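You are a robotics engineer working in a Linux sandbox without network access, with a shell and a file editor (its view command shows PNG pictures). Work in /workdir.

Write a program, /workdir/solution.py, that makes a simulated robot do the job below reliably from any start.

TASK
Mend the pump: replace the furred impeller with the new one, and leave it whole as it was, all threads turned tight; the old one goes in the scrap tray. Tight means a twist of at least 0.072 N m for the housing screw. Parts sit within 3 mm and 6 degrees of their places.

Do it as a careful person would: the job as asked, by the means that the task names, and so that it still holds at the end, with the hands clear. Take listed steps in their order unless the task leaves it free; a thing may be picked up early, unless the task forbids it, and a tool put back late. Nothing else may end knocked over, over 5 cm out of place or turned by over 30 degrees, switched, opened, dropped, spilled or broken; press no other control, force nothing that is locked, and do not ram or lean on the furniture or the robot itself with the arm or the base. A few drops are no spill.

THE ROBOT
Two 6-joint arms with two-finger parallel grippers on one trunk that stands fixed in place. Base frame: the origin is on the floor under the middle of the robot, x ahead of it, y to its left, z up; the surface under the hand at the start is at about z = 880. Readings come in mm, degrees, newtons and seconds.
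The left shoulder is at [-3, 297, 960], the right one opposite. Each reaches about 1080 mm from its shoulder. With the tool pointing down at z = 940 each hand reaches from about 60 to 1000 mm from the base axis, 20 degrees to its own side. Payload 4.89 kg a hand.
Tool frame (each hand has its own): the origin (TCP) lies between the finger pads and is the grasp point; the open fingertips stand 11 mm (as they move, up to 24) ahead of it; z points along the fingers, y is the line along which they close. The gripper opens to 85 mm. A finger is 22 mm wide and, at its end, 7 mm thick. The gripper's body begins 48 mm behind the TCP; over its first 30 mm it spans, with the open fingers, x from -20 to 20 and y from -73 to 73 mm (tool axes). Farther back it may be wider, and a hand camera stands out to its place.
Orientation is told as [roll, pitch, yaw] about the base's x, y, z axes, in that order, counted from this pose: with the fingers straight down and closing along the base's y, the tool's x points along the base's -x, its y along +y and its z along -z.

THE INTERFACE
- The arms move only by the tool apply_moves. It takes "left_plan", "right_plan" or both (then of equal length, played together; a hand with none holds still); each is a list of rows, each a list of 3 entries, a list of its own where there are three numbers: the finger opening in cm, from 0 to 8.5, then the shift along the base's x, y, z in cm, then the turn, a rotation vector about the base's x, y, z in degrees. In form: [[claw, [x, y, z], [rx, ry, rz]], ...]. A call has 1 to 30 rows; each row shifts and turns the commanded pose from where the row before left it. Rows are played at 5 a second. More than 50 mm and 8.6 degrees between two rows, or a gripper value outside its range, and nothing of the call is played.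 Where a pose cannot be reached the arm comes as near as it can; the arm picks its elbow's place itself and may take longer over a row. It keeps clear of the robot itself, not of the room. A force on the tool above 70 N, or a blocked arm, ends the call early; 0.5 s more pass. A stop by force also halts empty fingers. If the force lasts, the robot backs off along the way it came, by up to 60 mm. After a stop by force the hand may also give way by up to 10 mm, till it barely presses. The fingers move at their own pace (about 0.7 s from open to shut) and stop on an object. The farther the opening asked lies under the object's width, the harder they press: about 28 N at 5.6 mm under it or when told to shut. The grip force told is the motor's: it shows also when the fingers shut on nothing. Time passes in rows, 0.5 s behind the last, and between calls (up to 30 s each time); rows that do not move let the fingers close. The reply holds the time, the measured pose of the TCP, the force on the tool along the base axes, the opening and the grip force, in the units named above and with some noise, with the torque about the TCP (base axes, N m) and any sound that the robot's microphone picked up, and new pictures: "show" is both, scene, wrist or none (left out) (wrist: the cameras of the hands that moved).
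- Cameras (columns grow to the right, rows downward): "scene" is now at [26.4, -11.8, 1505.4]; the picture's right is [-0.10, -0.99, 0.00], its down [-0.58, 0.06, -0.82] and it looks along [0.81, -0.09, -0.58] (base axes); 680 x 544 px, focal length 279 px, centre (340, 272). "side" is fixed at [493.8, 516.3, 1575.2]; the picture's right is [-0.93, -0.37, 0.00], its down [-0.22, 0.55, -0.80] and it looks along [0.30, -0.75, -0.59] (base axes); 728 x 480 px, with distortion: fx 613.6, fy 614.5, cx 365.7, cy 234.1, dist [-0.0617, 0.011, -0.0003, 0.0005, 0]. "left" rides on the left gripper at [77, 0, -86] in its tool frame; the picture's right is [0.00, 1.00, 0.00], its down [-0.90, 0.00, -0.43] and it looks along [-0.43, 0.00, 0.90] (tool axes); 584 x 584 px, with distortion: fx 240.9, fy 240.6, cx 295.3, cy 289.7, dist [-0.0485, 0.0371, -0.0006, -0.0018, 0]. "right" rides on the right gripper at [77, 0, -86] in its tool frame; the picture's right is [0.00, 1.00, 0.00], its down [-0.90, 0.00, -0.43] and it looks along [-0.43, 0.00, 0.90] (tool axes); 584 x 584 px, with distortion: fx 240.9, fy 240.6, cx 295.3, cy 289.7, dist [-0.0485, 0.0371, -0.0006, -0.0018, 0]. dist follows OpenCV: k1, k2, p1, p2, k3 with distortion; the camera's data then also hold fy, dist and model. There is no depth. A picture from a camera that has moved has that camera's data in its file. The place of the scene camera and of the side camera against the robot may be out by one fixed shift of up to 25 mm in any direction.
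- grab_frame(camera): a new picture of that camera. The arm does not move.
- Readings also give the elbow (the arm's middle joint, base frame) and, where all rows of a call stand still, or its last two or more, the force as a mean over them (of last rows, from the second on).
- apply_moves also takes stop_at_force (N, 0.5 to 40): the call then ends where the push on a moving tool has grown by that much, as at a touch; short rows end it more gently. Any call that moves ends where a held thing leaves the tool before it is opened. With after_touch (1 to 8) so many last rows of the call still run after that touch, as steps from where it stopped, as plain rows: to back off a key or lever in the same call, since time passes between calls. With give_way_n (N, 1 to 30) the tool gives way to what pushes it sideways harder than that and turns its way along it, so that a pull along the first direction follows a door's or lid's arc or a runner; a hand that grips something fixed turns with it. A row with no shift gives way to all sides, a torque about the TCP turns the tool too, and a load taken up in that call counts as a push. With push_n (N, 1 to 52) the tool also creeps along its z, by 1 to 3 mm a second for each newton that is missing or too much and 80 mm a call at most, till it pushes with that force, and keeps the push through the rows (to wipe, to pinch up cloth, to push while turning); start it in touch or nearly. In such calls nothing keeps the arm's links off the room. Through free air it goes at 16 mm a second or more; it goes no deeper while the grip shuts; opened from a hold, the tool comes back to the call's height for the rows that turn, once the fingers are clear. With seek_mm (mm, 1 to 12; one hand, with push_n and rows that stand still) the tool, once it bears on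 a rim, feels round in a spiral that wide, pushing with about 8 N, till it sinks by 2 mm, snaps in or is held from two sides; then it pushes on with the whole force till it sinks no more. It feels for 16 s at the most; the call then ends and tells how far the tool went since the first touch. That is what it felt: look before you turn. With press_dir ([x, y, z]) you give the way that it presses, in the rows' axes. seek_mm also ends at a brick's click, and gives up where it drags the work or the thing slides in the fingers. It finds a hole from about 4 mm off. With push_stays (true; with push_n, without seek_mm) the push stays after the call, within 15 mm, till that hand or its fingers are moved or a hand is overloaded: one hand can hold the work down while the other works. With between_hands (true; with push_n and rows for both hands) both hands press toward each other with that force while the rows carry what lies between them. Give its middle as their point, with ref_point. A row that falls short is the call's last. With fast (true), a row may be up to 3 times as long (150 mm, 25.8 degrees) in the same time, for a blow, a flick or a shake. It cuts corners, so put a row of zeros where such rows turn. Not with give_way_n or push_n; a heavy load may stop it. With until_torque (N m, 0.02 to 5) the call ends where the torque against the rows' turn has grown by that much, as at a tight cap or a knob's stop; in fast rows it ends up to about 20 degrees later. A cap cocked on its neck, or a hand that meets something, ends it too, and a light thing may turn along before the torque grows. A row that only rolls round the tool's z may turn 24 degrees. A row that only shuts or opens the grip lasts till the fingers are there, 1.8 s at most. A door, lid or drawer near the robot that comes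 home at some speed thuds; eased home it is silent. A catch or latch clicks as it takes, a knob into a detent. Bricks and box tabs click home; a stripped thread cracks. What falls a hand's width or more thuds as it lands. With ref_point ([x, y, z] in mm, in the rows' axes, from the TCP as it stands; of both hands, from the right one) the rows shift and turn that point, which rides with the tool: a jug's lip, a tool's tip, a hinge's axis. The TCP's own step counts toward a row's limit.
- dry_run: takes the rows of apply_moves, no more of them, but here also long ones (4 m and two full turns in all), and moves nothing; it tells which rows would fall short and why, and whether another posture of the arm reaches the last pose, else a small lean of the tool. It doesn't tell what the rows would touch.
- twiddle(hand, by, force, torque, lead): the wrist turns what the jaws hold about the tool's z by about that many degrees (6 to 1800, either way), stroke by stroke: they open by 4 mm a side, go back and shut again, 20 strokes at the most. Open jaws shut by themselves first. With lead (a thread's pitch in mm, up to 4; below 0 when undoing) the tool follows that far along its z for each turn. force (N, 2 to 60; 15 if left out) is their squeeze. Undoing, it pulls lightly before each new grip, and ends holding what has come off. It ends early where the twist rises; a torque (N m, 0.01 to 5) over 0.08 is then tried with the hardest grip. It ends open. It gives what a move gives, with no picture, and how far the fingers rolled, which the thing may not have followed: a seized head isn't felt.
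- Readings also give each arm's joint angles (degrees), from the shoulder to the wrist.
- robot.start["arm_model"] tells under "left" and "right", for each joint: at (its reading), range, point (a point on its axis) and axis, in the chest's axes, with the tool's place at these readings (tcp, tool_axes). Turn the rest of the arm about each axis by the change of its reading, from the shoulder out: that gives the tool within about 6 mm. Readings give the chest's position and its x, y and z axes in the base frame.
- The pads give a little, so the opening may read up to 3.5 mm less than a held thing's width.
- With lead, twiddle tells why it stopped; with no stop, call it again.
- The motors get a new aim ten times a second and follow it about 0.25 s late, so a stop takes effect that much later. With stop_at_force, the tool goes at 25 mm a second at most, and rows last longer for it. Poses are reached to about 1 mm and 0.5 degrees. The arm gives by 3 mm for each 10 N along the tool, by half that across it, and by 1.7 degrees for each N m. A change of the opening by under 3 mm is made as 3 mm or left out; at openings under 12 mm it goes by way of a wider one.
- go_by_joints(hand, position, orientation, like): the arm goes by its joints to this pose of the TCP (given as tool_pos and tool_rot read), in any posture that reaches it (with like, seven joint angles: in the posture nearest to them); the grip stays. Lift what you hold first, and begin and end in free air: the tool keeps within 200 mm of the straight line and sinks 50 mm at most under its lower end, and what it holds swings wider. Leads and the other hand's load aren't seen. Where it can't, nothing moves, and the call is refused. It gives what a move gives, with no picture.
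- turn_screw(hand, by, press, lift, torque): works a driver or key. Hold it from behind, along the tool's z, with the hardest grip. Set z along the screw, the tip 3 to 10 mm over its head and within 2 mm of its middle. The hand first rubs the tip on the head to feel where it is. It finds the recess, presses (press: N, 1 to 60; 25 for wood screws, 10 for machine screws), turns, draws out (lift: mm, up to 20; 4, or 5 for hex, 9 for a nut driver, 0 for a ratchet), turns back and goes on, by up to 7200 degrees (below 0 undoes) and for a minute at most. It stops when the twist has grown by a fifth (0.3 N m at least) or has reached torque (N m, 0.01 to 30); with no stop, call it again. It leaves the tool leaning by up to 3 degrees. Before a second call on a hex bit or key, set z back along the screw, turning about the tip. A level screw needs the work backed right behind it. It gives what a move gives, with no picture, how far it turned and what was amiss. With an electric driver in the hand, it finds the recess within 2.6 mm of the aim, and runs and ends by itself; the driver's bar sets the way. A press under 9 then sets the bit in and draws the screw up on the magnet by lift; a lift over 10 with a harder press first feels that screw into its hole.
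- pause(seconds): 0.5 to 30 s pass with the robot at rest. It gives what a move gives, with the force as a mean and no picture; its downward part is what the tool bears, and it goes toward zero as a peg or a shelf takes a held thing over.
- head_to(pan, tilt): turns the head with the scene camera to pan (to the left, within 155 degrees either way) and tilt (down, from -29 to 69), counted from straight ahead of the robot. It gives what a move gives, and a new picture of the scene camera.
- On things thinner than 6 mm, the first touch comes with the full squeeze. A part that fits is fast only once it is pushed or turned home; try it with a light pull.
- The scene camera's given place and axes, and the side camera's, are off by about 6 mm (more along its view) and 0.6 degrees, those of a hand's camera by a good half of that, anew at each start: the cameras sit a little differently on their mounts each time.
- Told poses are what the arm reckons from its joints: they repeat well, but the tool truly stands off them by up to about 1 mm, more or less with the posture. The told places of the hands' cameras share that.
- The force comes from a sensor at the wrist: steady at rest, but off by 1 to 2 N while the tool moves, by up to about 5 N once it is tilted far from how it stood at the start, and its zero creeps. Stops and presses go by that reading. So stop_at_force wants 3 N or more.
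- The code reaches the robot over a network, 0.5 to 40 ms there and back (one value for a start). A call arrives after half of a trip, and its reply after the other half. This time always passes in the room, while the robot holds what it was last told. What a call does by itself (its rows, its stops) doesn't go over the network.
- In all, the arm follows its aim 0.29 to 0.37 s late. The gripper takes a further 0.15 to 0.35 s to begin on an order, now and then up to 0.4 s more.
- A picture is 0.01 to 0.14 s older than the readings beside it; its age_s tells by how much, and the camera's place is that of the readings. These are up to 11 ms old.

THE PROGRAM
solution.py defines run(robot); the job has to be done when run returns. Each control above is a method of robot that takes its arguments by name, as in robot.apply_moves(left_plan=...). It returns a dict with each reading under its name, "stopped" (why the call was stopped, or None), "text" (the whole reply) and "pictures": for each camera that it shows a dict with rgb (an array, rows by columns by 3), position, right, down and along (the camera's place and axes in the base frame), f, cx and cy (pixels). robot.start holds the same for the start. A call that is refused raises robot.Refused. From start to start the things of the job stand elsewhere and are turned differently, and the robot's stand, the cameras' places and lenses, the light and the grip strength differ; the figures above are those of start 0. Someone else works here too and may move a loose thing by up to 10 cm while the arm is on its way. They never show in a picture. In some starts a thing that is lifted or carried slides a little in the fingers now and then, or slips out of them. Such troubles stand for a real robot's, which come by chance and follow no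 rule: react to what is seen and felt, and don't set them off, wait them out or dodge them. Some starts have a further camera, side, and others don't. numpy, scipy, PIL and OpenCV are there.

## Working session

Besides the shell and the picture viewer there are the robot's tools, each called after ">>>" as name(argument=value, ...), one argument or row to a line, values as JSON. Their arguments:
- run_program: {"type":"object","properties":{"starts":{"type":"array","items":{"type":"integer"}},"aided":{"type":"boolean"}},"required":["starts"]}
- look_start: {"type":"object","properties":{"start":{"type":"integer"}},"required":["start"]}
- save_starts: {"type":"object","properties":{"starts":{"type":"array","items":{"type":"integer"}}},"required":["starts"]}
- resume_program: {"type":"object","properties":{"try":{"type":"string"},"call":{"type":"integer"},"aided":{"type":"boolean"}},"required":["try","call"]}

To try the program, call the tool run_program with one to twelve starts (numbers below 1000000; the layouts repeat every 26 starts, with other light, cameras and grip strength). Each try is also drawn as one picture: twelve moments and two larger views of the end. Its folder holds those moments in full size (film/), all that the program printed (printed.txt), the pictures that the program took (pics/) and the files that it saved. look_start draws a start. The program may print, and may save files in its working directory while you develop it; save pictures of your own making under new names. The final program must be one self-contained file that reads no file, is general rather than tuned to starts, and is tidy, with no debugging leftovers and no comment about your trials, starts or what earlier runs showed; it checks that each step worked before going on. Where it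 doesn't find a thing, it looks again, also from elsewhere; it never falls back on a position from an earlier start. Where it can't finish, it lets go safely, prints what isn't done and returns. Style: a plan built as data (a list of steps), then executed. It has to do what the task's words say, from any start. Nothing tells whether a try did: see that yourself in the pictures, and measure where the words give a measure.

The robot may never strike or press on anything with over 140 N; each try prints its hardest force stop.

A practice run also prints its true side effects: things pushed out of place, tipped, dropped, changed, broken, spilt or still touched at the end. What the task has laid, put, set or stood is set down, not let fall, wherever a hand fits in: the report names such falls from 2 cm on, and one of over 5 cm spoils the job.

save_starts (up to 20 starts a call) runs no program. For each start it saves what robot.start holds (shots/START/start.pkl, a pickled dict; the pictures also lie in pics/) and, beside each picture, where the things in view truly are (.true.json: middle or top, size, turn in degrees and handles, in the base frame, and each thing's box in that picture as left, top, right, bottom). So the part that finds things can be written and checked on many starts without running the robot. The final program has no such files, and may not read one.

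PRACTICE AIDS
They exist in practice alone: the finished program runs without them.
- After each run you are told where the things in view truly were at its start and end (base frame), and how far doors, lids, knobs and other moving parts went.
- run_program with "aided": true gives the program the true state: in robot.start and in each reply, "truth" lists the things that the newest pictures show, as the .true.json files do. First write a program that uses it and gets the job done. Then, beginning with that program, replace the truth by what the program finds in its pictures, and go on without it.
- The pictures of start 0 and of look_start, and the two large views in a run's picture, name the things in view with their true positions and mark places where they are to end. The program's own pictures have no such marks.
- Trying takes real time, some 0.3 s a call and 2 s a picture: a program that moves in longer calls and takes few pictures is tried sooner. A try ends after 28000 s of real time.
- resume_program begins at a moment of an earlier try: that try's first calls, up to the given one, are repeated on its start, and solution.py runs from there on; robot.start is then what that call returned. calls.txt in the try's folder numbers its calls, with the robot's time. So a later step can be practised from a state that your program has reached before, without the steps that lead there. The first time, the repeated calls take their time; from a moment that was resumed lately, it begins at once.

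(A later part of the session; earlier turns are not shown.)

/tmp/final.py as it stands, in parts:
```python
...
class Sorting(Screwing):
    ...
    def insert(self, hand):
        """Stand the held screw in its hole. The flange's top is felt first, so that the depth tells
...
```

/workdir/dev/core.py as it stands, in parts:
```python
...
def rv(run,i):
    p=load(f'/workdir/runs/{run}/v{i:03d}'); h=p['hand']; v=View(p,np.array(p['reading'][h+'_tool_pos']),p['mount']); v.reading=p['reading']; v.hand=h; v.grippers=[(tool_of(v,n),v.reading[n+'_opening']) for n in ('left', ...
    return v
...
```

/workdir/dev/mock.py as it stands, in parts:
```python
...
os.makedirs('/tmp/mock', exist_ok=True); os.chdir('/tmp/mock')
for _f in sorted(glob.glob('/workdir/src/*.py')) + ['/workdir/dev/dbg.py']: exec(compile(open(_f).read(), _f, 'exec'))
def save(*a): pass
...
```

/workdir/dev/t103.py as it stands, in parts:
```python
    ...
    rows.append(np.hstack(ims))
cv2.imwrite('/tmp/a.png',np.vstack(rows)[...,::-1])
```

View /workdir/runs/063_start252/film.png

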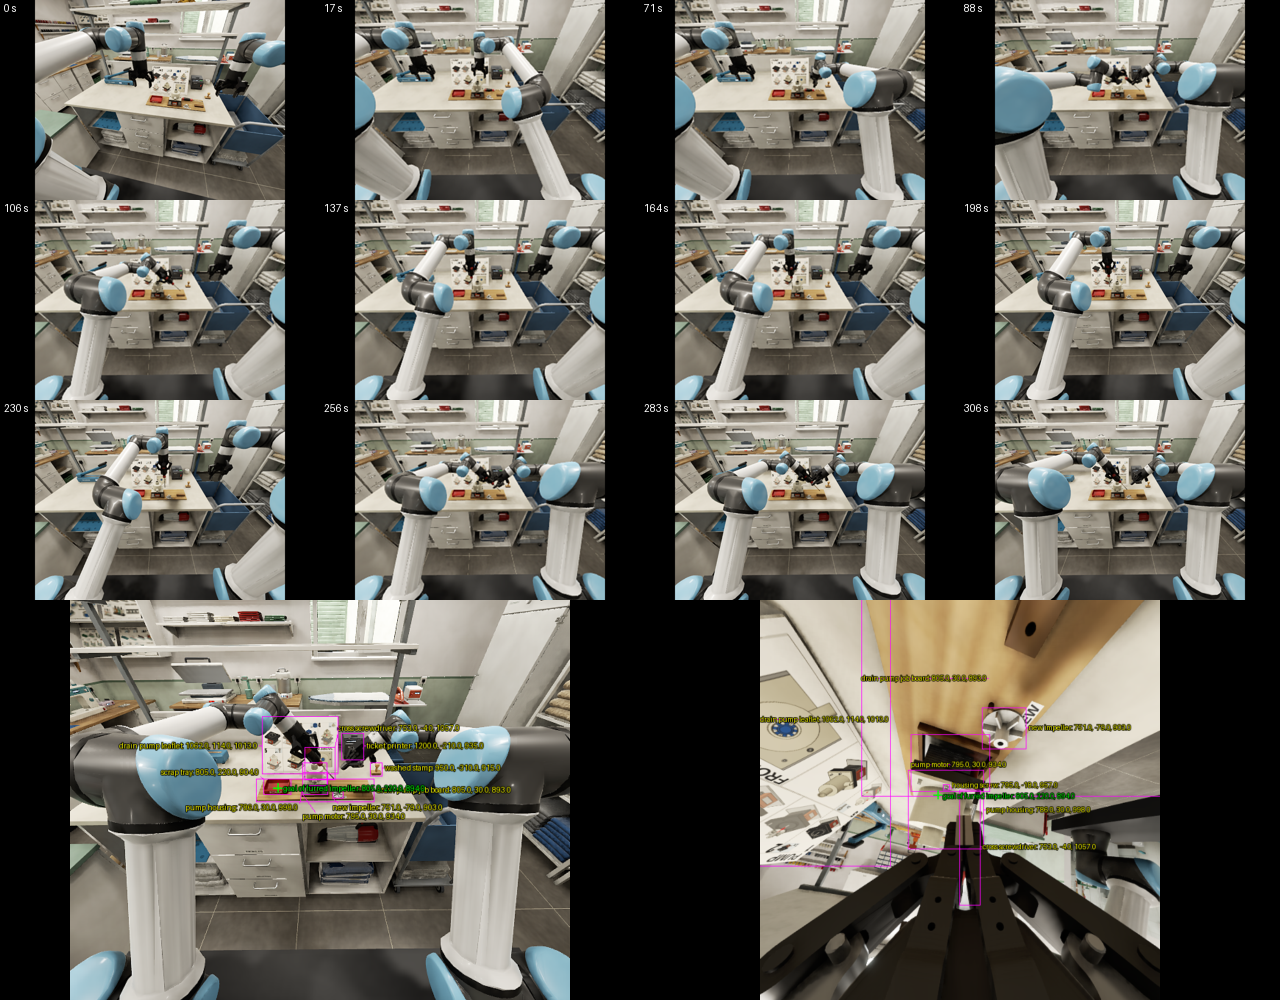

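```bash
cd /workdir; cat > dev/t110.py <<'E'
import sys; sys.path.insert(0,'/workdir/dev')
from core import *
run=sys.argv[1]; ims=[]
for i in sys.argv[2:]:
    v=rv(run,int(i)); im=cv2.resize(np.ascontiguousarray(v.rgb[180:584,140:450]),None,fx=1.5,fy=1.5,interpolation=cv2.INTER_CUBIC); cv2.putText(im,i,(5,20),0,.7,(255,0,0),2); ims.append(im)
while len(ims)%4: ims.append(ims[0]*0)
cv2.imwrite('/tmp/a.png',np.vstack([np.hstack(ims[k:k+4]) for k in range(0,len(ims),4)])[...,::-1])
E
python3 dev/t110.py 063_start252 20 21 22 23 24 25 26 27; cat runs/063_start252/printed.txt | tail -20; tail -45 runs/063_start252/calls.txt | cut -c1-220
```

```text
Trying to undo the right screw: the screwdriver has slid too far in the grip.
Trying to undo the right screw: the right hand has not got hold.
Trying to undo the right screw: the left hand fell short of its goal.
Trying to undo the right screw: the right hand has not got hold.
Trying to undo the right screw: the left hand fell short of its goal.
Not done: undo the right screw; take out the left screw; take out the right screw; take off the housing; take off the strainer; put the furred impeller in the scrap tray; fit the new impeller; fit the strainer; fit the housing; put in the left screw; put in the right screw; tighten the left screw; tighten the right screw; put the screwdriver back; clear the hands.
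99 238.5 s apply_moves
100 242.3 s apply_moves
101 243.2 s apply_moves
102 248.9 s apply_moves
103 250.6 s apply_moves
104 251.8 s apply_moves
105 253.1 s apply_moves
106 256.1 s apply_moves
107 257.6 s apply_moves
108 258.4 s apply_moves
109 258.4 s grab_frame
110 261.2 s apply_moves
111 263.8 s apply_moves
112 264.6 s apply_moves
113 264.6 s grab_frame
114 265.9 s apply_moves
115 268.6 s apply_moves
116 269.8 s apply_moves
117 270.6 s apply_moves
118 272.1 s apply_moves
119 272.9 s apply_moves
120 274.0 s apply_moves
121 275.2 s apply_moves
122 276.5 s apply_moves
123 277.7 s apply_moves
124 280.8 s apply_moves
125 282.2 s apply_moves
126 283.0 s apply_moves
127 283.0 s grab_frame
128 285.7 s apply_moves
129 288.4 s apply_moves
130 289.6 s apply_moves
131 290.5 s apply_moves
132 290.5 s grab_frame
133 291.3 s apply_moves
134 293.0 s apply_moves
135 293.8 s apply_moves
136 294.9 s apply_moves
137 296.1 s apply_moves
138 297.4 s apply_moves
139 298.6 s apply_moves
140 301.6 s apply_moves
141 303.7 s apply_moves
142 304.6 s apply_moves
143 306.1 s apply_moves
```

View /tmp/a.png

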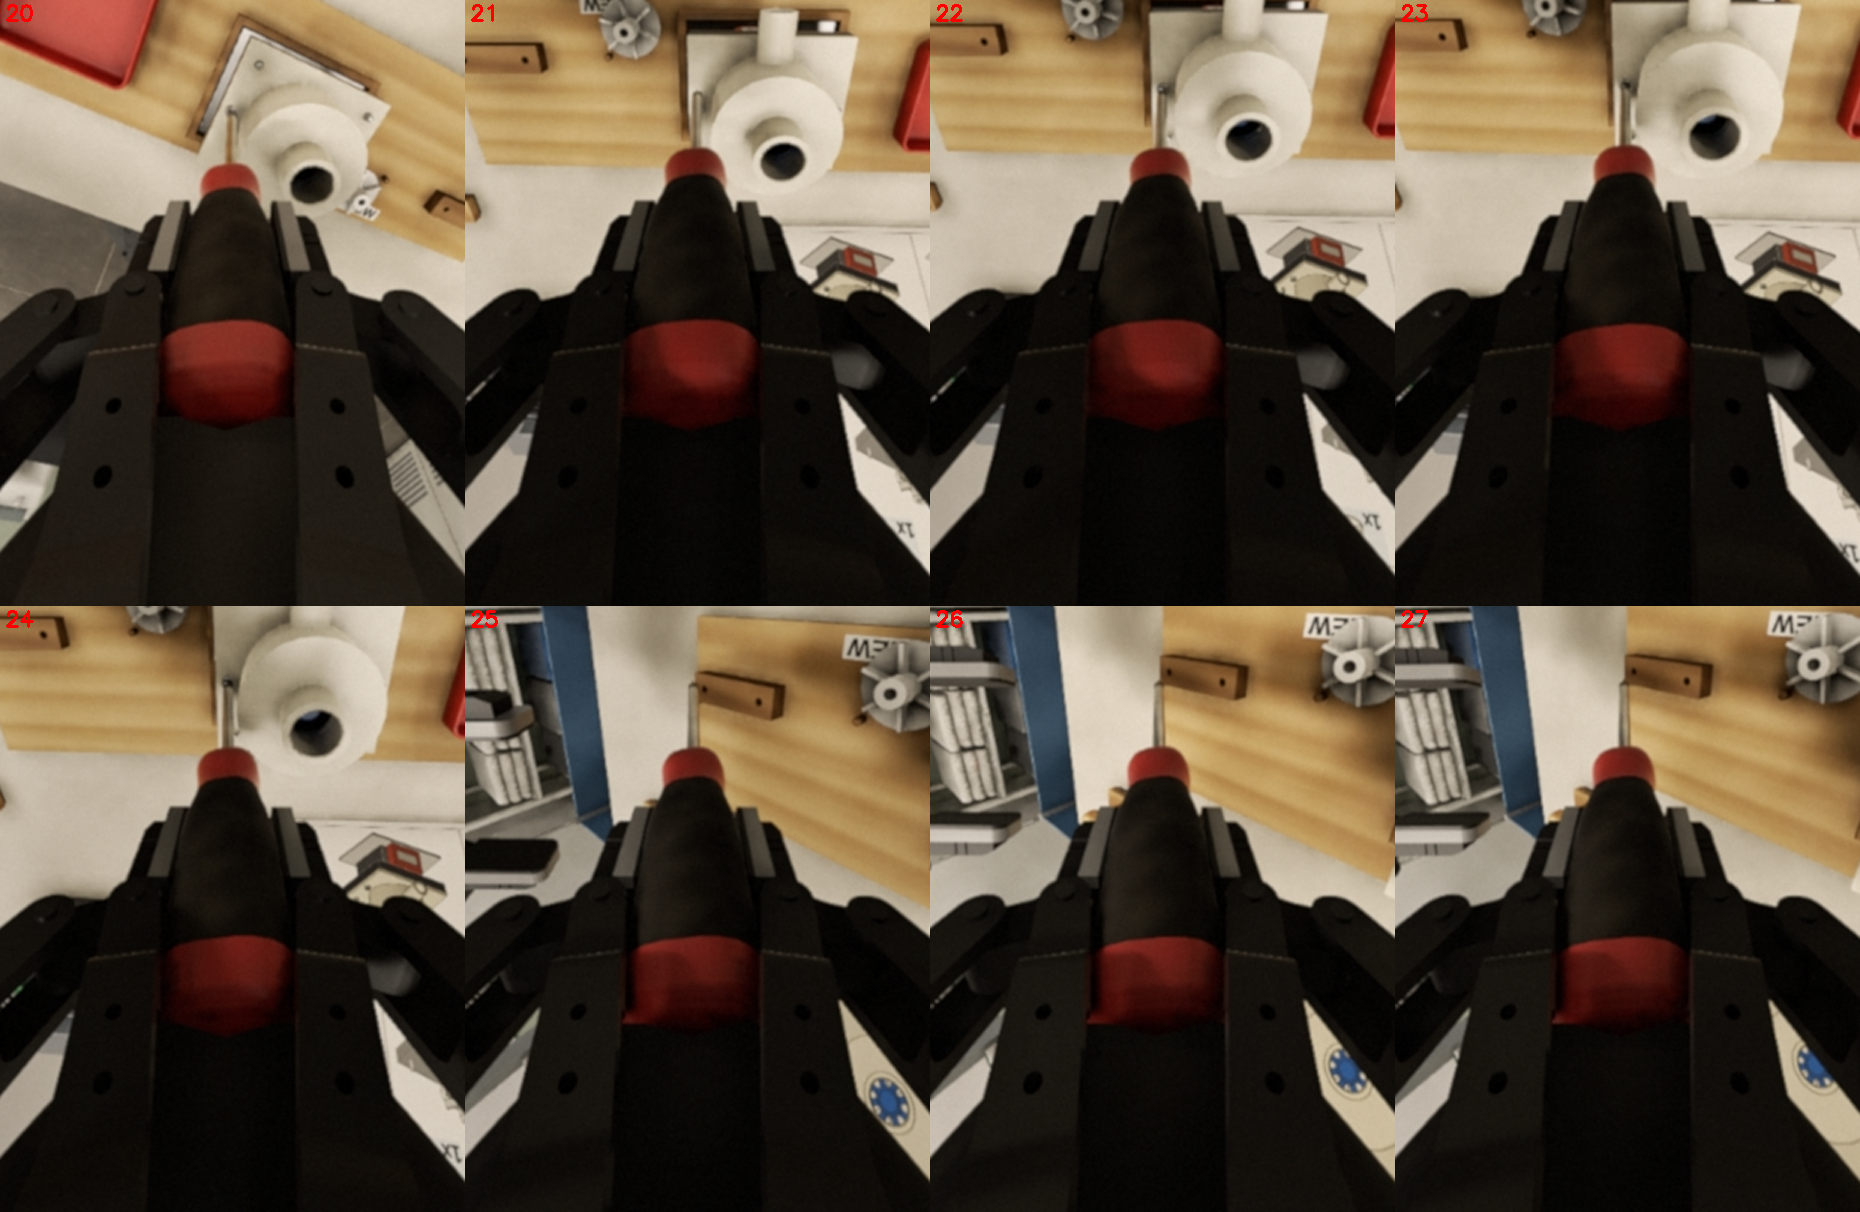

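```bash
cd /workdir; grep -l straightened runs/*/log.txt | while read f; do echo "== $f"; grep -n -B6 -A4 straightened $f | grep -E "in hand|straightened|TROUBLE|contact" | cut -c1-170; done | tail -150; cat src/20_vision.py | sed -n 1,284p
```

```text
100-      in hand screwdriver jump 1.0 [-1.  0. -0.] [-0.27  0.    0.02] -0.0 pad 3.25 0.73
136-      in hand screwdriver jump 0.4 [ 0.4  0.  -0. ] [-0.11 -0.   -0.01] -0.0 pad 3.67 0.67
140-      in hand screwdriver jump 3.76 [ 3.76  0.   -0.03] [-0.09  0.   -0.08] -0.0 pad 4.69 0.75
142:straightened t 274.4 left [792.2, 78.4, 1119.0] [0.7, -0.7, -155.1] F [-3.2, -0.5, 6.9] T [-0.37, 0.4, 0.0] op 28.8 21.5 J 20.4 -140.0 
144-      in hand screwdriver jump 3.53 [ 3.53 -0.   -0.05] [-1.73 -0.   -0.15] -0.0 pad 4.53 0.72
146:straightened t 280.5 left [792.2, 78.2, 1119.1] [0.6, -0.5, -155.1] F [-2.3, 0.0, 6.2] T [-0.26, 0.35, 0.01] op 28.8 21.7 J 20.9 -139.9 
148-      in hand screwdriver jump 3.43 [ 3.43 -0.   -0.04] [-1.44 -0.   -0.14] -0.0 pad 4.55 0.75
== runs/047_start212/log.txt
82-contact [-0.54 48.5   7.69]
85-      in hand screwdriver jump 6.48 [-6.48 -0.   -0.06] [-0.16  0.    0.02] -0.0 pad -2.16 0.75
87:straightened t 155.6 right [829.6, -79.7, 1116.8] [3.1, 5.3, -125.9] F [-0.7, 0.5, 5.6] T [0.0, 0.03, -0.02] op 28.8 27.7 J 20.5 140.4 
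89-      in hand screwdriver jump 0.48 [0.47 0.   0.  ] [ 0.48  0.   -0.  ] 0.0 pad -1.69 0.69
362-      in hand screwdriver jump 1.04 [ 1.04  0.   -0.07] [-0.25  0.   -0.  ] 0.01 pad 3.88 0.72
365-contact [  0.56 -47.99  13.04]
366:straightened t 776.5 right [839.1, -171.8, 1122.7] [-1.9, 1.0, 147.9] F [0.3, -0.7, 6.5] T [0.26, 0.08, -0.01] op 28.8 27.3 J 19.8 -139.9 
368-      in hand screwdriver jump 1.69 [ 0.68 -0.   -0.01] [-1.69  0.   -0.06] -0.0 pad 2.92 0.7
380-      in hand screwdriver jump 0.89 [ 0.89 -0.   -0.01] [-0.15  0.   -0.02] -0.0 pad 3.02 0.77
384-      in hand screwdriver jump 1.17 [ 1.17  0.   -0.02] [-0.34  0.   -0.02] 0.0 pad 3.13 0.72
386:straightened t 823.8 right [839.4, -170.8, 1119.5] [-1.8, 0.6, 147.8] F [-1.0, 0.5, 5.2] T [0.31, 0.36, -0.01] op 28.8 27.9 J 19.5 -139.8 
388-      in hand screwdriver jump 2.75 [ 2.75  0.   -0.03] [-1.49  0.   -0.08] -0.0 pad 2.91 0.73
== runs/047_start214/log.txt
367-      in hand screwdriver jump 1.57 [ 1.57  0.   -0.03] [-0.25 -0.    0.01] -0.0 pad 0.34 0.59
370-contact [ -0.03 -48.76  12.91]
371:straightened t 821.3 right [795.9, -119.5, 1123.7] [-0.2, 0.1, 152.7] F [0.5, 0.0, 7.4] T [0.0, 0.05, -0.02] op 29.2 37.2 J 27.3 -140.2 
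373-      in hand screwdriver jump 0.83 [-0.83 -0.   -0.  ] [-0.41 -0.    0.  ] -0.0 pad -0.19 0.6
== runs/047_start219/log.txt
318-      in hand screwdriver jump 0.11 [ 0.11 -0.    0.  ] [-0.11  0.   -0.  ] -0.0 pad -0.34 0.48
322-      in hand screwdriver jump 0.94 [-0.94  0.   -0.02] [0.06 0.   0.  ] -0.0 pad -0.53 0.47
324:straightened t 713.1 right [828.6, -77.6, 1119.7] [-4.4, 4.1, 154.6] F [-0.3, -0.9, 4.9] T [0.14, 0.01, 0.01] op 29.2 40.9 J 18.7 -140.1 
326-      in hand screwdriver jump 0.54 [ 0.54 -0.   -0.  ] [ 0.21 -0.    0.  ] 0.0 pad -0.23 0.58
== runs/047_start221/log.txt
82-contact [ 0.38 47.7   8.  ]
85-      in hand screwdriver jump 10.94 [10.93 -0.   -0.12] [-0.04  0.    0.07] 0.0 pad 2.97 0.61
87:straightened t 164.5 right [781.1, 18.4, 1116.7] [3.2, 5.2, -117.8] F [-1.4, -2.4, 5.0] T [0.15, 0.02, 0.02] op 28.7 24.1 J 18.3 139.9 
89-      in hand screwdriver jump 1.53 [ 0.53  0.   -0.01] [-1.53  0.   -0.04] -0.0 pad 2.07 0.69
== runs/047_start223/log.txt
130-      in hand screwdriver jump 0.09 [-0.09  0.   -0.  ] [ 0.06  0.   -0.  ] -0.0 pad -1.38 0.6
134-      in hand screwdriver jump 7.36 [ 7.36 -0.    0.  ] [ 0.17 -0.    0.07] 0.0 pad 0.92 0.68
136:straightened t 236.1 right [780.3, 18.8, 1121.1] [3.5, 5.4, -117.8] F [-0.4, -1.3, 7.0] T [-0.13, 0.18, -0.03] op 28.8 28.0 J 18.3 140.0 
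138-      in hand screwdriver jump 1.31 [ 1.31  0.   -0.01] [-1.1   0.   -0.01] -0.0 pad 0.55 0.61
340-      in hand screwdriver jump 0.84 [ 0.84 -0.   -0.  ] [-0.28  0.    0.  ] 0.0 pad -0.13 0.6
344-      in hand screwdriver jump 4.52 [ 4.52  0.   -0.07] [-0.38 -0.    0.03] 0.0 pad 0.95 0.65
346:straightened t 729.2 right [779.9, 18.8, 1119.3] [-5.2, 3.9, 161.2] F [-1.0, -1.2, 6.0] T [0.27, 0.04, 0.0] op 28.8 27.6 J 19.1 -139.5 
348-      in hand screwdriver jump 0.92 [ 0.85  0.   -0.  ] [-0.92 -0.   -0.01] -0.0 pad 0.57 0.71
== runs/052_start342/log.txt
127-contact [ -0.16 -48.56   8.54]
130-      in hand screwdriver jump 1.2 [-1.2   0.   -0.02] [0.06 0.   0.01] -0.0 pad 0.29 0.59
132:straightened t 261.7 right [842.0, -169.6, 1118.2] [0.9, 1.7, -132.1] F [0.3, 1.6, 4.7] T [0.04, -0.08, 0.01] op 28.8 29.3 J 18.7 140.3 
134-      in hand screwdriver jump 2.9 [-2.9  -0.   -0.03] [1.19 0.   0.02] -0.0 pad 0.25 0.48
138-      in hand screwdriver jump 1.05 [-1.05  0.   -0.02] [0.11 0.   0.01] -0.0 pad 0.01 0.5
140:straightened t 277.1 right [840.8, -169.6, 1118.4] [1.3, 1.5, -131.6] F [0.6, 0.4, 5.4] T [-0.09, -0.12, 0.0] op 28.8 28.1 J 19.4 140.0 
142-      in hand screwdriver jump 1.15 [-1.15 -0.   -0.01] [0.8 0.  0. ] -0.0 pad 0.22 0.53
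524-      in hand screwdriver jump 0.48 [-0.48 -0.   -0.01] [-0.08  0.    0.  ] -0.0 pad -0.55 0.58
528-      in hand screwdriver jump 1.01 [-1.01  0.   -0.02] [0.04 0.   0.  ] -0.0 pad -0.62 0.57
530:straightened t 1060.9 right [831.3, -80.4, 1117.2] [-4.7, 4.2, 154.3] F [1.0, 0.2, 5.3] T [-0.12, -0.26, -0.03] op 28.8 28.8 J 19.8 -140.1 
532-      in hand screwdriver jump 3.23 [-3.23 -0.   -0.04] [ 1.66  0.   -0.  ] -0.0 pad -0.42 0.68
== runs/052_start355/log.txt
527-      in hand screwdriver jump 0.45 [-0.45 -0.   -0.01] [0.21 0.   0.  ] 0.0 pad -0.35 0.58
531-      in hand screwdriver jump 1.29 [-1.29 -0.   -0.03] [0.42 0.   0.01] -0.0 pad -0.46 0.72
533:straightened t 1015.8 right [793.1, -73.9, 1119.4] [-0.8, 1.7, 155.9] F [2.7, -0.3, 4.6] T [-0.11, -0.31, 0.0] op 28.8 33.7 J 24.4 -140.0 
535-      in hand screwdriver jump 4.7 [-4.7   0.   -0.07] [ 1.82 -0.    0.01] -0.0 pad -0.59 0.67
537:straightened t 1021.7 right [793.3, -73.9, 1119.4] [-0.6, 1.4, 155.9] F [1.7, -1.2, 5.7] T [-0.04, -0.14, 0.01] op 28.8 33.2 J 23.1 -140.0 
539-      in hand screwdriver jump 2.96 [-2.96  0.   -0.04] [ 1.65 -0.   -0.  ] -0.0 pad -0.32 0.62
585-      in hand screwdriver jump 0.32 [-0.12 -0.    0.  ] [-0.32  0.   -0.  ] 0.0 pad -0.58 0.66
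589-      in hand screwdriver jump 0.97 [-0.97 -0.   -0.02] [0.19 0.   0.01] -0.0 pad -0.48 0.6
591:straightened t 1144.8 right [795.8, -170.6, 1119.8] [-0.4, 0.6, 149.2] F [2.0, -0.3, 4.9] T [-0.07, -0.24, 0.01] op 28.8 33.6 J 37.2 -140.4 
593-      in hand screwdriver jump 2.95 [-2.95 -0.   -0.03] [ 1.2  0.  -0. ] -0.0 pad -0.52 0.66
597-      in hand screwdriver jump 0.11 [-0.11  0.   -0.  ] [0.07 0.   0.  ] 0.0 pad -0.51 0.65
601-      in hand screwdriver jump 0.84 [-0.84 -0.   -0.02] [0.47 0.   0.  ] -0.0 pad -0.45 0.58
603:straightened t 1170.2 right [797.3, -170.8, 1121.6] [0.1, 0.7, 148.3] F [1.6, -2.1, 10.0] T [-0.31, -0.2, 0.02] op 28.8 33.9 J 35.7 -139.4 
605-      in hand screwdriver jump 3.05 [-3.05  0.   -0.04] [1.61 0.   0.  ] -0.0 pad -0.23 0.47
609-      in hand screwdriver jump 0.6 [ 0.43 -0.    0.01] [-0.6  0.  -0. ] -0.0 pad -0.53 0.61
613-      in hand screwdriver jump 0.81 [-0.81 -0.   -0.01] [ 0.01 -0.    0.  ] -0.0 pad -0.47 0.55
615:straightened t 1198.9 right [796.4, -169.5, 1117.4] [-0.1, 0.5, 148.8] F [2.1, -0.4, 6.0] T [-0.05, -0.13, 0.01] op 28.8 34.0 J 37.0 -139.9 
617-      in hand screwdriver jump 3.03 [-3.03  0.   -0.04] [1.51 0.   0.  ] -0.0 pad -0.32 0.61
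== runs/053_start374/log.txt
132-      in hand screwdriver jump 1.37 [-1.37 -0.   -0.02] [0.36 0.   0.  ] -0.0 pad -0.67 0.6
136-      in hand screwdriver jump 0.94 [-0.94  0.   -0.01] [-0.12  0.    0.  ] -0.0 pad -1.03 0.61
138:straightened t 285.5 left [794.0, 76.8, 1119.5] [0.1, 0.6, -156.1] F [0.1, -0.1, 6.1] T [0.01, -0.1, -0.01] op 29.2 41.7 J 20.3 -140.4 
140-      in hand screwdriver jump 0.96 [-0.96 -0.   -0.01] [ 0.81  0.   -0.01] 0.0 pad -0.76 0.65
== runs/054_start377/log.txt
102-      in hand screwdriver jump 0.51 [-0.51 -0.   -0.  ] [-0.09  0.   -0.  ] -0.0 pad -0.68 0.57
106-      in hand screwdriver jump 10.16 [10.16  0.   -0.12] [0.12 0.   0.09] 0.0 pad 2.65 0.58
108:straightened t 208.5 right [778.1, 18.4, 1120.1] [3.9, 5.7, -117.6] F [-1.4, -1.2, 5.1] T [0.01, -0.05, -0.03] op 28.9 26.0 J 21.8 139.8 
110-      in hand screwdriver jump 1.74 [ 1.36 -0.   -0.02] [-1.74  0.   -0.05] -0.0 pad 1.84 0.57
== runs/055_start392/log.txt
127-      in hand screwdriver jump 1.07 [-1.07 -0.   -0.01] [ 0.3   0.   -0.01] -0.0 pad -1.31 0.48
131-      in hand screwdriver jump 0.89 [-0.89  0.   -0.01] [ 0.09 -0.   -0.  ] -0.0 pad -1.51 0.53
133:straightened t 223.7 right [787.7, -27.1, 1119.9] [1.8, 3.1, -121.2] F [0.8, 0.5, 4.7] T [0.04, 0.06, -0.01] op 31.2 24.8 J 20.1 140.1 
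135-      in hand screwdriver jump 2.31 [-2.31  0.   -0.02] [ 1.23  0.   -0.03] -0.0 pad -1.34 0.5
160-      in hand screwdriver jump 0.4 [ 0.4  -0.    0.01] [-0.02 -0.    0.  ] 0.0 pad -1.63 0.52
163-contact [ -0.57 -48.97   9.05]
164:straightened t 291.3 right [795.6, -118.6, 1118.6] [0.2, 0.7, -127.4] F [0.9, 1.1, 8.0] T [0.05, -0.12, -0.01] op 31.2 24.4 J 30.1 139.8 
166-      in hand screwdriver jump 4.05 [-4.05 -0.   -0.06] [ 1.77  0.   -0.05] 0.0 pad -1.7 0.6
168:straightened t 297.1 right [795.7, -118.9, 1118.4] [0.1, 0.7, -127.4] F [0.9, 0.7, 8.3] T [0.23, -0.1, 0.0] op 31.2 24.7 J 30.1 139.8 
170-      in hand screwdriver jump 3.64 [-3.64  0.   -0.04] [ 1.31  0.   -0.04] -0.0 pad -1.88 0.52
172:straightened t 303.0 right [795.3, -118.3, 1118.4] [0.3, 0.7, -127.4] F [1.0, 0.2, 7.0] T [0.13, -0.14, -0.01] op 31.2 24.3 J 30.4 139.9 
174-      in hand screwdriver jump 3.36 [-3.36 -0.   -0.04] [ 1.64  0.   -0.05] -0.0 pad -1.74 0.55
341-      in hand screwdriver jump 0.41 [-0.41  0.   -0.  ] [-0.14  0.    0.  ] -0.0 pad -0.46 0.6
345-      in hand screwdriver jump 0.82 [-0.82 -0.   -0.01] [-0.  0.  0.] -0.0 pad -0.5 0.68
347:straightened t 747.5 right [796.8, -118.7, 1122.7] [0.0, -0.1, -127.3] F [-0.5, 0.2, 7.0] T [-0.01, -0.01, -0.03] op 28.8 24.4 J 26.1 139.9 
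349-      in hand screwdriver jump 2.08 [-2.08  0.   -0.02] [ 1.12  0.   -0.  ] -0.0 pad -0.34 0.6
== runs/055_start395/log.txt
74-      in hand screwdriver jump 0.43 [-0.43 -0.   -0.02] [0.42 0.   0.  ] -0.0 pad -0.9 0.55
77-contact [-0.14 48.23  8.56]
78:straightened t 131.5 left [793.9, 77.6, 1118.2] [0.4, 0.6, -155.6] F [1.0, 0.5, 7.3] T [0.11, -0.15, 0.01] op 28.8 26.7 J 21.9 -140.1 
80-      in hand screwdriver jump 1.33 [-1.33 -0.   -0.01] [ 1.13 -0.   -0.01] 0.0 pad -0.67 0.53
== runs/055_start397/log.txt
590-      in hand screwdriver jump 0.25 [ 0.25 -0.   -0.01] [-0.04  0.   -0.  ] -0.0 pad 2.89 0.66
593-contact [ -0.62 -47.56  12.78]
594:straightened t 1037.6 left [745.0, 31.1, 1123.6] [-0.1, -0.2, 120.2] F [0.6, -0.5, 7.9] T [0.01, 0.12, 0.01] op 29.2 20.1 J 30.0 140.1 
596-      in hand screwdriver jump 1.08 [ 0.12 -0.   -0.  ] [-1.08 -0.   -0.02] 0.0 pad 2.13 0.59
== runs/055_start399/log.txt
123-      in hand screwdriver jump 0.14 [0.14 0.   0.  ] [-0.13  0.   -0.  ] -0.0 pad -0.67 0.6
126-contact [ -0.65 -49.34   8.52]
127:straightened t 246.7 right [793.7, -67.4, 1118.8] [0.9, 0.9, -123.9] F [1.4, 0.9, 7.0] T [0.15, -0.22, 0.0] op 28.9 43.6 J 21.0 140.2 
129-      in hand screwdriver jump 3.49 [-3.49 -0.   -0.04] [ 1.36  0.   -0.  ] -0.0 pad -0.72 0.58
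== runs/055_start400/log.txt
118-      in hand screwdriver jump 0.08 [-0.06  0.    0.01] [0.08 0.   0.  ] 0.01 pad 3.43 0.65
121-contact [ -0.34 -48.73   8.  ]
122:straightened t 229.8 left [781.5, -10.3, 1117.8] [4.5, 3.0, -161.1] F [-3.1, 0.1, 8.4] T [-0.07, 0.08, -0.02] op 28.8 44.6 J 17.9 -140.0 
124-      in hand screwdriver jump 1.86 [ 1.62 -0.   -0.02] [-1.85  0.   -0.07] -0.0 pad 2.59 0.63
== runs/056_start225/log.txt
79-      in hand screwdriver jump 1.01 [-1.    0.   -0.11] [0.5  0.   0.01] -0.01 pad -3.03 0.73
82-contact [ 0.12 47.94  7.89]
83:straightened t 157.2 right [792.2, -73.1, 1118.7] [1.0, 0.9, -116.1] F [0.1, 0.6, 8.9] T [0.03, -0.05, 0.0] op 28.8 34.8 J 23.6 131.9 
85-      in hand screwdriver jump 1.66 [-0.79 -0.   -0.01] [ 1.66  0.   -0.05] 0.0 pad -2.12 0.79
== runs/056_start235/log.txt
454-      in hand screwdriver jump 0.46 [ 0.46 -0.   -0.01] [ 0.1 -0.  -0. ] -0.0 pad 3.19 0.67
457-contact [ -1.16 -47.23  12.77]
458:straightened t 1019.8 left [781.4, -11.0, 1121.8] [-3.2, 4.8, 118.5] F [-0.9, 1.4, 6.4] T [-0.02, 0.0, 0.01] op 29.3 36.6 J 17.6 140.2 
460-      in hand screwdriver jump 0.7 [ 0.03 -0.   -0.  ] [-0.7  -0.   -0.01] 0.0 pad 2.51 0.72
== runs/063_start248/log.txt
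116-      in hand screwdriver jump 0.69 [ 0.69  0.   -0.03] [-0.2  0.  -0. ] 0.0 pad 2.62 0.69
119-contact [ -0.84 -48.45   7.46]
120:straightened t 230.5 left [780.8, -9.0, 1117.7] [4.8, 3.7, -161.1] F [-0.9, -0.4, 8.1] T [-0.14, 0.03, 0.0] op 28.9 42.8 J 21.2 -140.0 
122-      in hand screwdriver jump 1.14 [ 0.85  0.   -0.01] [-1.14  0.   -0.03] -0.0 pad 2.02 0.66
== runs/063_start252/log.txt
115-      in hand screwdriver jump 0.55 [ 0.55  0.   -0.05] [-0.26  0.   -0.  ] 0.0 pad 4.09 0.6
118-contact [  1.3  -48.     8.29]
119:straightened t 218.1 left [800.9, -6.0, 1117.7] [-4.0, -4.8, -0.3] F [-3.2, -3.1, 9.7] T [-0.17, 0.52, -0.05] op 28.8 35.6 J 1.2 19.9 
121-      in hand screwdriver jump 16.03 [16.    0.   -0.84] [-6.18 -0.   -0.28] -0.01 pad 4.55 0.53
123:straightened t 225.8 left [805.6, -3.5, 1117.2] [-4.2, -5.2, -0.2] F [-2.8, -2.5, 21.1] T [-0.4, 0.37, 0.02] op 28.8 35.5 J 1.0 19.7 
125-      in hand screwdriver jump 3.07 [ 3.07  0.   -0.  ] [ 1.63 -0.   -0.04] 0.0 pad 6.62 0.27
127-TROUBLE the screwdriver has slid too far in the grip t 230.2
== runs/063_start259/log.txt
73-      in hand screwdriver jump 1.26 [ 1.26  0.   -0.07] [-0.07  0.   -0.  ] 0.0 pad 3.72 0.66
76-contact [ 0.23 47.74  7.82]
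77:straightened t 130.2 left [745.9, 127.8, 1118.6] [0.2, -0.1, -152.6] F [-0.9, 0.5, 7.4] T [0.04, 0.02, -0.02] op 28.8 20.7 J 47.1 -140.0 
79-      in hand screwdriver jump 1.53 [-0.74 -0.   -0.  ] [-1.53  0.   -0.02] -0.0 pad 2.44 0.66
# ---------------------------------------------------------------------------
# Pictures, and fitting the edges of known shapes to them
# ---------------------------------------------------------------------------

# A hand's camera in the tool's frame.
CAMERA = Pose((77.0, 0.0, -85.5), np.array([[0, -0.9026, -0.4305], [1, 0, 0], [0, -0.4305, 0.9026]]))
PIXEL_OFFSET = 0.5  # pixels are counted from their middles


class View:
    """One picture with its lens and the pose of its camera."""

    def __init__(self, picture, tcp=None, mount=np.zeros(6), grippers=()):
        self.rgb = picture["rgb"]
        self.grippers = grippers  # the pose and the opening of each
        self.smooth = cv2.GaussianBlur(self.rgb.astype(np.float32), (0, 0), 0.6)
        axes = np.array([picture["right"], picture["down"], picture["along"]], float).T
        self.told = Pose(picture["position"], Rotation.from_matrix(axes).as_matrix())
        if tcp is not None:  # a hand's camera: tie it to the reading that the hand moves by
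            self.told.p = tcp - self.told.R @ (CAMERA.R.T @ -CAMERA.p)
        self.pose = self.told.nudged(mount)
        self.focal = vec(picture["f"], picture.get("fy", picture["f"]))
        self.centre = vec(picture["cx"], picture["cy"]) - PIXEL_OFFSET
        self.dist = np.array(picture.get("dist", np.zeros(5)), float)

    def lens(self, q):
        """Pixels of points in the camera's frame; far outside for those out of sight."""
        xy = np.clip(q[..., :2] / np.maximum(q[..., 2:], 1.0), -1.6, 1.6)
        x, y = xy[..., 0], xy[..., 1]
        k1, k2, p1, p2, k3 = self.dist
        r = x * x + y * y
        bent = np.stack([x * k + 2 * p1 * x * y + p2 * (r + 2 * x * x),
                         y * k + p1 * (r + 2 * y * y) + 2 * p2 * x * y], -1)
        return np.where(q[..., 2:] > 1.0, bent * self.focal + self.centre, -1000.0)

    def pixels(self, points):
        return self.lens(self.pose.inverse()(points))

    def inside(self, pixels, margin=2.0):
        limit = vec(*self.rgb.shape[1::-1]) - 1 - margin
        return np.all((pixels > margin) & (pixels < limit), axis=-1)

    def colours(self, pixels):
        """Colours at a two-dimensional array of pixels."""
        if not pixels.size:
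            return np.zeros(pixels.shape[:2] + (3,))
        return cv2.remap(self.smooth, pixels.astype(np.float32), None, cv2.INTER_CUBIC,
                         borderMode=cv2.BORDER_REPLICATE)

    def colours_of(self, points):
        return np.maximum(self.colours(self.pixels(points[None]))[0], 1)

    def past_grippers(self, shape, pose):
        """The shape of a thing at that pose, without the edges that a gripper hides."""
        def visible(eye):
            samples = whole = shape(eye)
            for tool, opening in self.grippers:
                in_tool = tool.inverse() @ pose
                samples = unhidden(samples, eye, lambda points: in_gripper(in_tool(points), opening))
            return samples if len(samples) > len(whole) / 4 else whole
        return visible


# An edge sample is a row of 12: point, tangent, outward direction, and the mix
# of colours in which the inner side is the brighter one (zeros: unknown).
ANY = vec(0, 0, 0)
LIGHT = vec(0.2, 0.3, 0.5)
WARM = vec(0.5, 0.2, -1.2)
RED = vec(0.8, -0.9, 0.0)
BLUE = vec(-0.8, 0.0, 1.0)


def edge(points, tangents, outward, mix):
    return np.hstack(np.broadcast_arrays(points, tangents, outward, mix))


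def line(a, b, outward, mix=ANY, gap=3.0):
    a, b = np.array(a, float), np.array(b, float)
    count = max(2, int(norm(b - a) / gap))
    share = (np.arange(count)[:, None] + 0.5) / count
    return edge(a + share * (b - a), unit(b - a), np.array(outward, float), mix)


def circle(centre, radius, mix=ANY, count=48, axes=(X, Y)):
    angles = np.linspace(0, 2 * np.pi, count, endpoint=False)[:, None]
    out = np.cos(angles) * axes[0] + np.sin(angles) * axes[1]
    along = np.cos(angles) * axes[1] - np.sin(angles) * axes[0]
    return edge(np.array(centre, float) + radius * out, along, out, mix)


def arc(eye, z, radius, outward, mix):
    """The part of a ring round the z axis that faces the eye."""
    ring = circle(z * Z, radius, mix, 54)
    ring = ring[np.sum(unit((eye - ring[:, :3]) * FLAT) * ring[:, 6:9], axis=1) > 0.55]
    ring[:, 6:9] = outward
    return ring


def rectangle(half_x, half_y, z, mix=ANY, gap=3.0, corner=2.0):
    a, b = half_x - corner, half_y - corner
    return np.vstack([line((s * half_x, -b, z), (s * half_x, b, z), s * X, mix, gap) for s in (-1, 1)]
                     + [line((-a, s * half_y, z), (a, s * half_y, z), s * Y, mix, gap) for s in (-1, 1)])


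def spokes(count, inner, outer, half_width, z, mix):
    """Both long edges of spokes round the z axis, of which one lies along y."""
    rows = []
    for angle in np.arange(count) * 360 / count:
        across, along, _ = turn(Z * angle).T
        rows += [line(z * Z + inner * along + s * half_width * across, z * Z + outer * along + s * half_width * across,
                      s * across, mix) for s in (-1, 1)]
    return np.vstack(rows)


def flanks(eye, profile, mix=ANY, gap=3.0):
    """Both outlines of a body round the z axis; profile lists (z, radius)."""
    toward = unit(eye * FLAT)
    across = np.cross(Z, toward)
    rows = []
    for (z0, r0), (z1, r1) in zip(profile, profile[1:]):
        slope = (r1 - r0) / (z1 - z0)
        facing = (r0 + slope * (eye[2] - z0)) / norm(eye[:2])
        if abs(facing) < 0.95:
            for side in (-1, 1):
                out = facing * toward + side * math.sqrt(1 - facing ** 2) * across
                rows.append(line(out * r0 + z0 * Z, out * r1 + z1 * Z, out, mix, gap))
    return np.vstack(rows) if rows else np.zeros((0, 12))


def faces_eye(samples, eye):
    return np.sum((eye - samples[:, :3]) * samples[:, 6:9], axis=1) > 0


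def within(profile, points):
    """Which points lie inside a body round the z axis."""
    heights, radii = np.array(profile, float).T
    return np.hypot(points[..., 0], points[..., 1]) < np.interp(points[..., 2], heights, radii - 0.5, 0, 0)


def in_gripper(points, opening, margin=3.0):
    """Which points in a tool's frame lie in its gripper, or within the margin of it."""
    x, y, z = np.abs(points[..., 0]) - margin, np.abs(points[..., 1]), points[..., 2] - margin
    fingers = (y > opening / 2 - 1) & (y - margin < opening / 2 + 9 + 0.7 * np.maximum(-points[..., 2], 0)) & (z < 23)
    return np.where(z > -49, fingers & (x < np.where(z > -19, 11, 19)), (x < 37) & (y - margin < 57) & (z > -250))


def unhidden(samples, eye, solid):
    """The samples that the eye sees; solid(points) tells which points lie inside something."""
    way = eye - samples[:, :3]
    length = np.linalg.norm(way, axis=1, keepdims=True)
    steps = np.hstack([np.minimum(np.geomspace(2, 60, 24), length - 30), np.maximum(length - np.arange(30, 160, 4), 2)])
    return samples[~solid(samples[:, None, :3] + steps[..., None] * unit(way)[:, None]).any(axis=1)]


def in_picture(view, seen, samples):
    """Pixels and outward normals of edge samples; seen maps them to the camera's frame."""
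    pixels = view.lens(seen(samples[:, :3]))
    along = view.lens(seen(samples[:, :3] + 0.5 * samples[:, 3:6])) - pixels
    out = view.lens(seen(samples[:, :3] + 0.5 * samples[:, 6:9])) - pixels
    normals = along[:, ::-1] * vec(1, -1) / np.maximum(np.linalg.norm(along, axis=1, keepdims=True), 1e-9)
    return pixels, normals * np.sign(np.sum(normals * out, axis=1, keepdims=True))


def contrast(step, mix):
    """How well colour steps (inner minus outer; samples, places, 3) suit their edges."""
    return np.where(mix.any(axis=1)[:, None], np.einsum("nkc,nc->nk", step, mix),
                    np.sqrt(np.mean(step ** 2, axis=-1)))


def find_edges(view, seen, samples, reach, floor=5.0):
    """For each sample the best edge within reach pixels: (its pixel, normal, found or not)."""
    pixels, normals = in_picture(view, seen, samples)
    offsets = np.arange(-reach - 1, reach + 1.01, 0.5)
    strip = pixels[:, None] + offsets[None, :, None] * normals[:, None]
    sideways = (normals[:, ::-1] * vec(0.8, -0.8))[:, None]
    profile = (view.colours(strip - sideways) + view.colours(strip) + view.colours(strip + sideways)) / 3
    score = contrast(profile[:, :-2] - profile[:, 2:], samples[:, 9:])
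    before, here, after = score[:, :-2], score[:, 1:-1], score[:, 2:]
    offsets = offsets[2:-2]
    merit = np.where((here >= before) & (here > after) & (here > floor),
                     np.sqrt(np.abs(here)) * np.exp(-0.5 * (offsets / reach) ** 2), 0)
    best = (np.arange(len(samples)), merit.argmax(axis=1))
    bend = np.minimum(before[best] - 2 * here[best] + after[best], -1e-6)
    shift = offsets[best[1]] + np.clip(0.25 * (before[best] - after[best]) / bend, -0.5, 0.5)
    found = (merit[best] > 0) & view.inside(pixels, reach + 2)
    return pixels + shift[:, None] * normals, normals, found


def fit(terms, spread, reaches=(5, 4, 3, 2, 1.5)):
    """Fit unknowns that start at zero and are expected within their spread.

    A term is (view, shape, seen): shape(eye) gives the edge samples of a thing in its own
    frame, and seen(unknowns) its pose in the camera's frame. Gives the unknowns and, for
    each term, the share of its samples that lie on an edge."""
    spread = np.array(spread, float)
    free = np.flatnonzero(spread > 0)
    x = np.zeros(len(spread))
    for reach in reaches:
        matches = []
        for view, shape, seen in terms:
            samples = shape(seen(x).inverse().p)
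            goal, normals, found = find_edges(view, seen(x), samples, reach)
            matches.append((view, seen, samples[found, :3], goal[found], normals[found], len(samples)))

        def misses(x):
            return [np.sum((view.lens(seen(x)(points)) - goal) * normals, axis=1)
                    for view, seen, points, goal, normals, _ in matches]

        for _ in range(4):
            miss = np.concatenate(misses(x))
            slopes = np.array([(np.concatenate(misses(x + 0.01 * step)) - miss) / 0.01
                               for step in np.eye(len(x))[free]])
            weights = 1 / (1 + (miss / (0.25 * reach)) ** 2) ** 2
            x[free] -= np.linalg.solve((slopes * weights) @ slopes.T + np.diag(spread[free] ** -2),
                                       (slopes * weights) @ miss + x[free] / spread[free] ** 2)
    return x, [np.sum(np.abs(miss) < 0.8) / max(1, match[-1]) for miss, match in zip(misses(x), matches)]


SEEN = 0.5  # the share of a thing's edges that must be found
LEVEL = vec(10, 10, 0, 0, 0, 10)  # spread of a thing that stands at a known height


def fit_pose(views, shape, guess, spread=LEVEL, reaches=(5, 4, 3, 2, 1.5)):
    """The pose of one thing near a guess, and the share of its edges found in the worst view."""
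    terms = [(view, view.past_grippers(shape, guess),
              lambda x, start=view.pose.inverse() @ guess: start.nudged(x)) for view in views]
    x, shares = fit(terms, spread, reaches)
    return guess.nudged(x), float(min(shares))


def level_grid(span, gap):
    line_up = np.arange(-(span // gap), span // gap + 1) * gap
    return np.stack(np.broadcast_arrays(line_up[:, None], line_up[None, :], 0.0), -1)


def scan(view, shape, guess, turns, span, gap):
    """The poses that suit the picture best: the guess, turned in each way and shifted on a level grid."""
    grid = level_grid(span, gap)
    shifts = grid.reshape(-1, 3)
    poses = [Pose(guess.p, matrix @ guess.R) for matrix in turns]
    scores = []
    for pose in poses:
        samples = shape(pose.inverse()(view.pose.p))
        samples = samples[np.linspace(0, len(samples) - 1, min(len(samples), 90)).astype(int)]
        inner, outer = (view.pixels(pose(samples[:, None, :3] + s * 0.6 * gap * samples[:, None, 6:9]) + shifts)
                        for s in (-1, 1))
        step = (view.colours(inner) - view.colours(outer)) * view.inside(inner)[..., None]
        scores.append(np.tanh(contrast(step, samples[:, 9:]) / 15).sum(axis=0) / max(1, len(samples)))
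    scores = np.reshape(scores, (len(poses), *grid.shape[:2]))
    return [poses[which].shifted(shift) for _, which, shift in peaks(scores, grid, 5)]


def peaks(scores, grid, size):
    """The peaks in several maps of scores over a grid, the highest first: the score, the map and the place of each."""
    best, which = np.max(scores, axis=0), np.argmax(scores, axis=0)
    tops = best == cv2.dilate(best, np.ones((size, size)))
    return sorted(zip(best[tops], which[tops], grid[tops]), key=lambda peak: -peak[0])


def standing_out(view, grid):
    """How much each point of a level grid differs from the ground round it, and how much darker it is; up to 1."""
    picture = np.clip(60 * np.log(view.colours(view.pixels(grid)).clip(0) + 20) - 120, 0, 255).astype(np.uint8)
    off = (cv2.medianBlur(picture, 21).astype(np.float32) - picture) / 16
    dark = cv2.morphologyEx(off[..., 0].clip(0, 1), cv2.MORPH_CLOSE, np.ones((3, 3)))
    return np.abs(off).max(axis=2).clip(0, 1), dark


def box_means(values, gap, matrix, box):
    """For each point of a level grid, the mean over a box (middle, half size) laid at that point and turned."""
    mask = np.all(np.abs((level_grid(21, gap) @ matrix)[..., :2] - box[:2]) < box[2:], axis=-1)
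    return cv2.filter2D(values, -1, mask / mask.sum())


def yaws(step, limit):
    return [turn(Z * angle) for angle in np.arange(-limit, limit, step)]


def tilted(turns, angle):
    """The turns, each also tilted by the angle to all sides."""
    tilts = [np.eye(3)] + [turn(matrix @ X * angle) for matrix in yaws(45, 180)]
    return [tilt @ matrix for tilt in tilts for matrix in turns]
```

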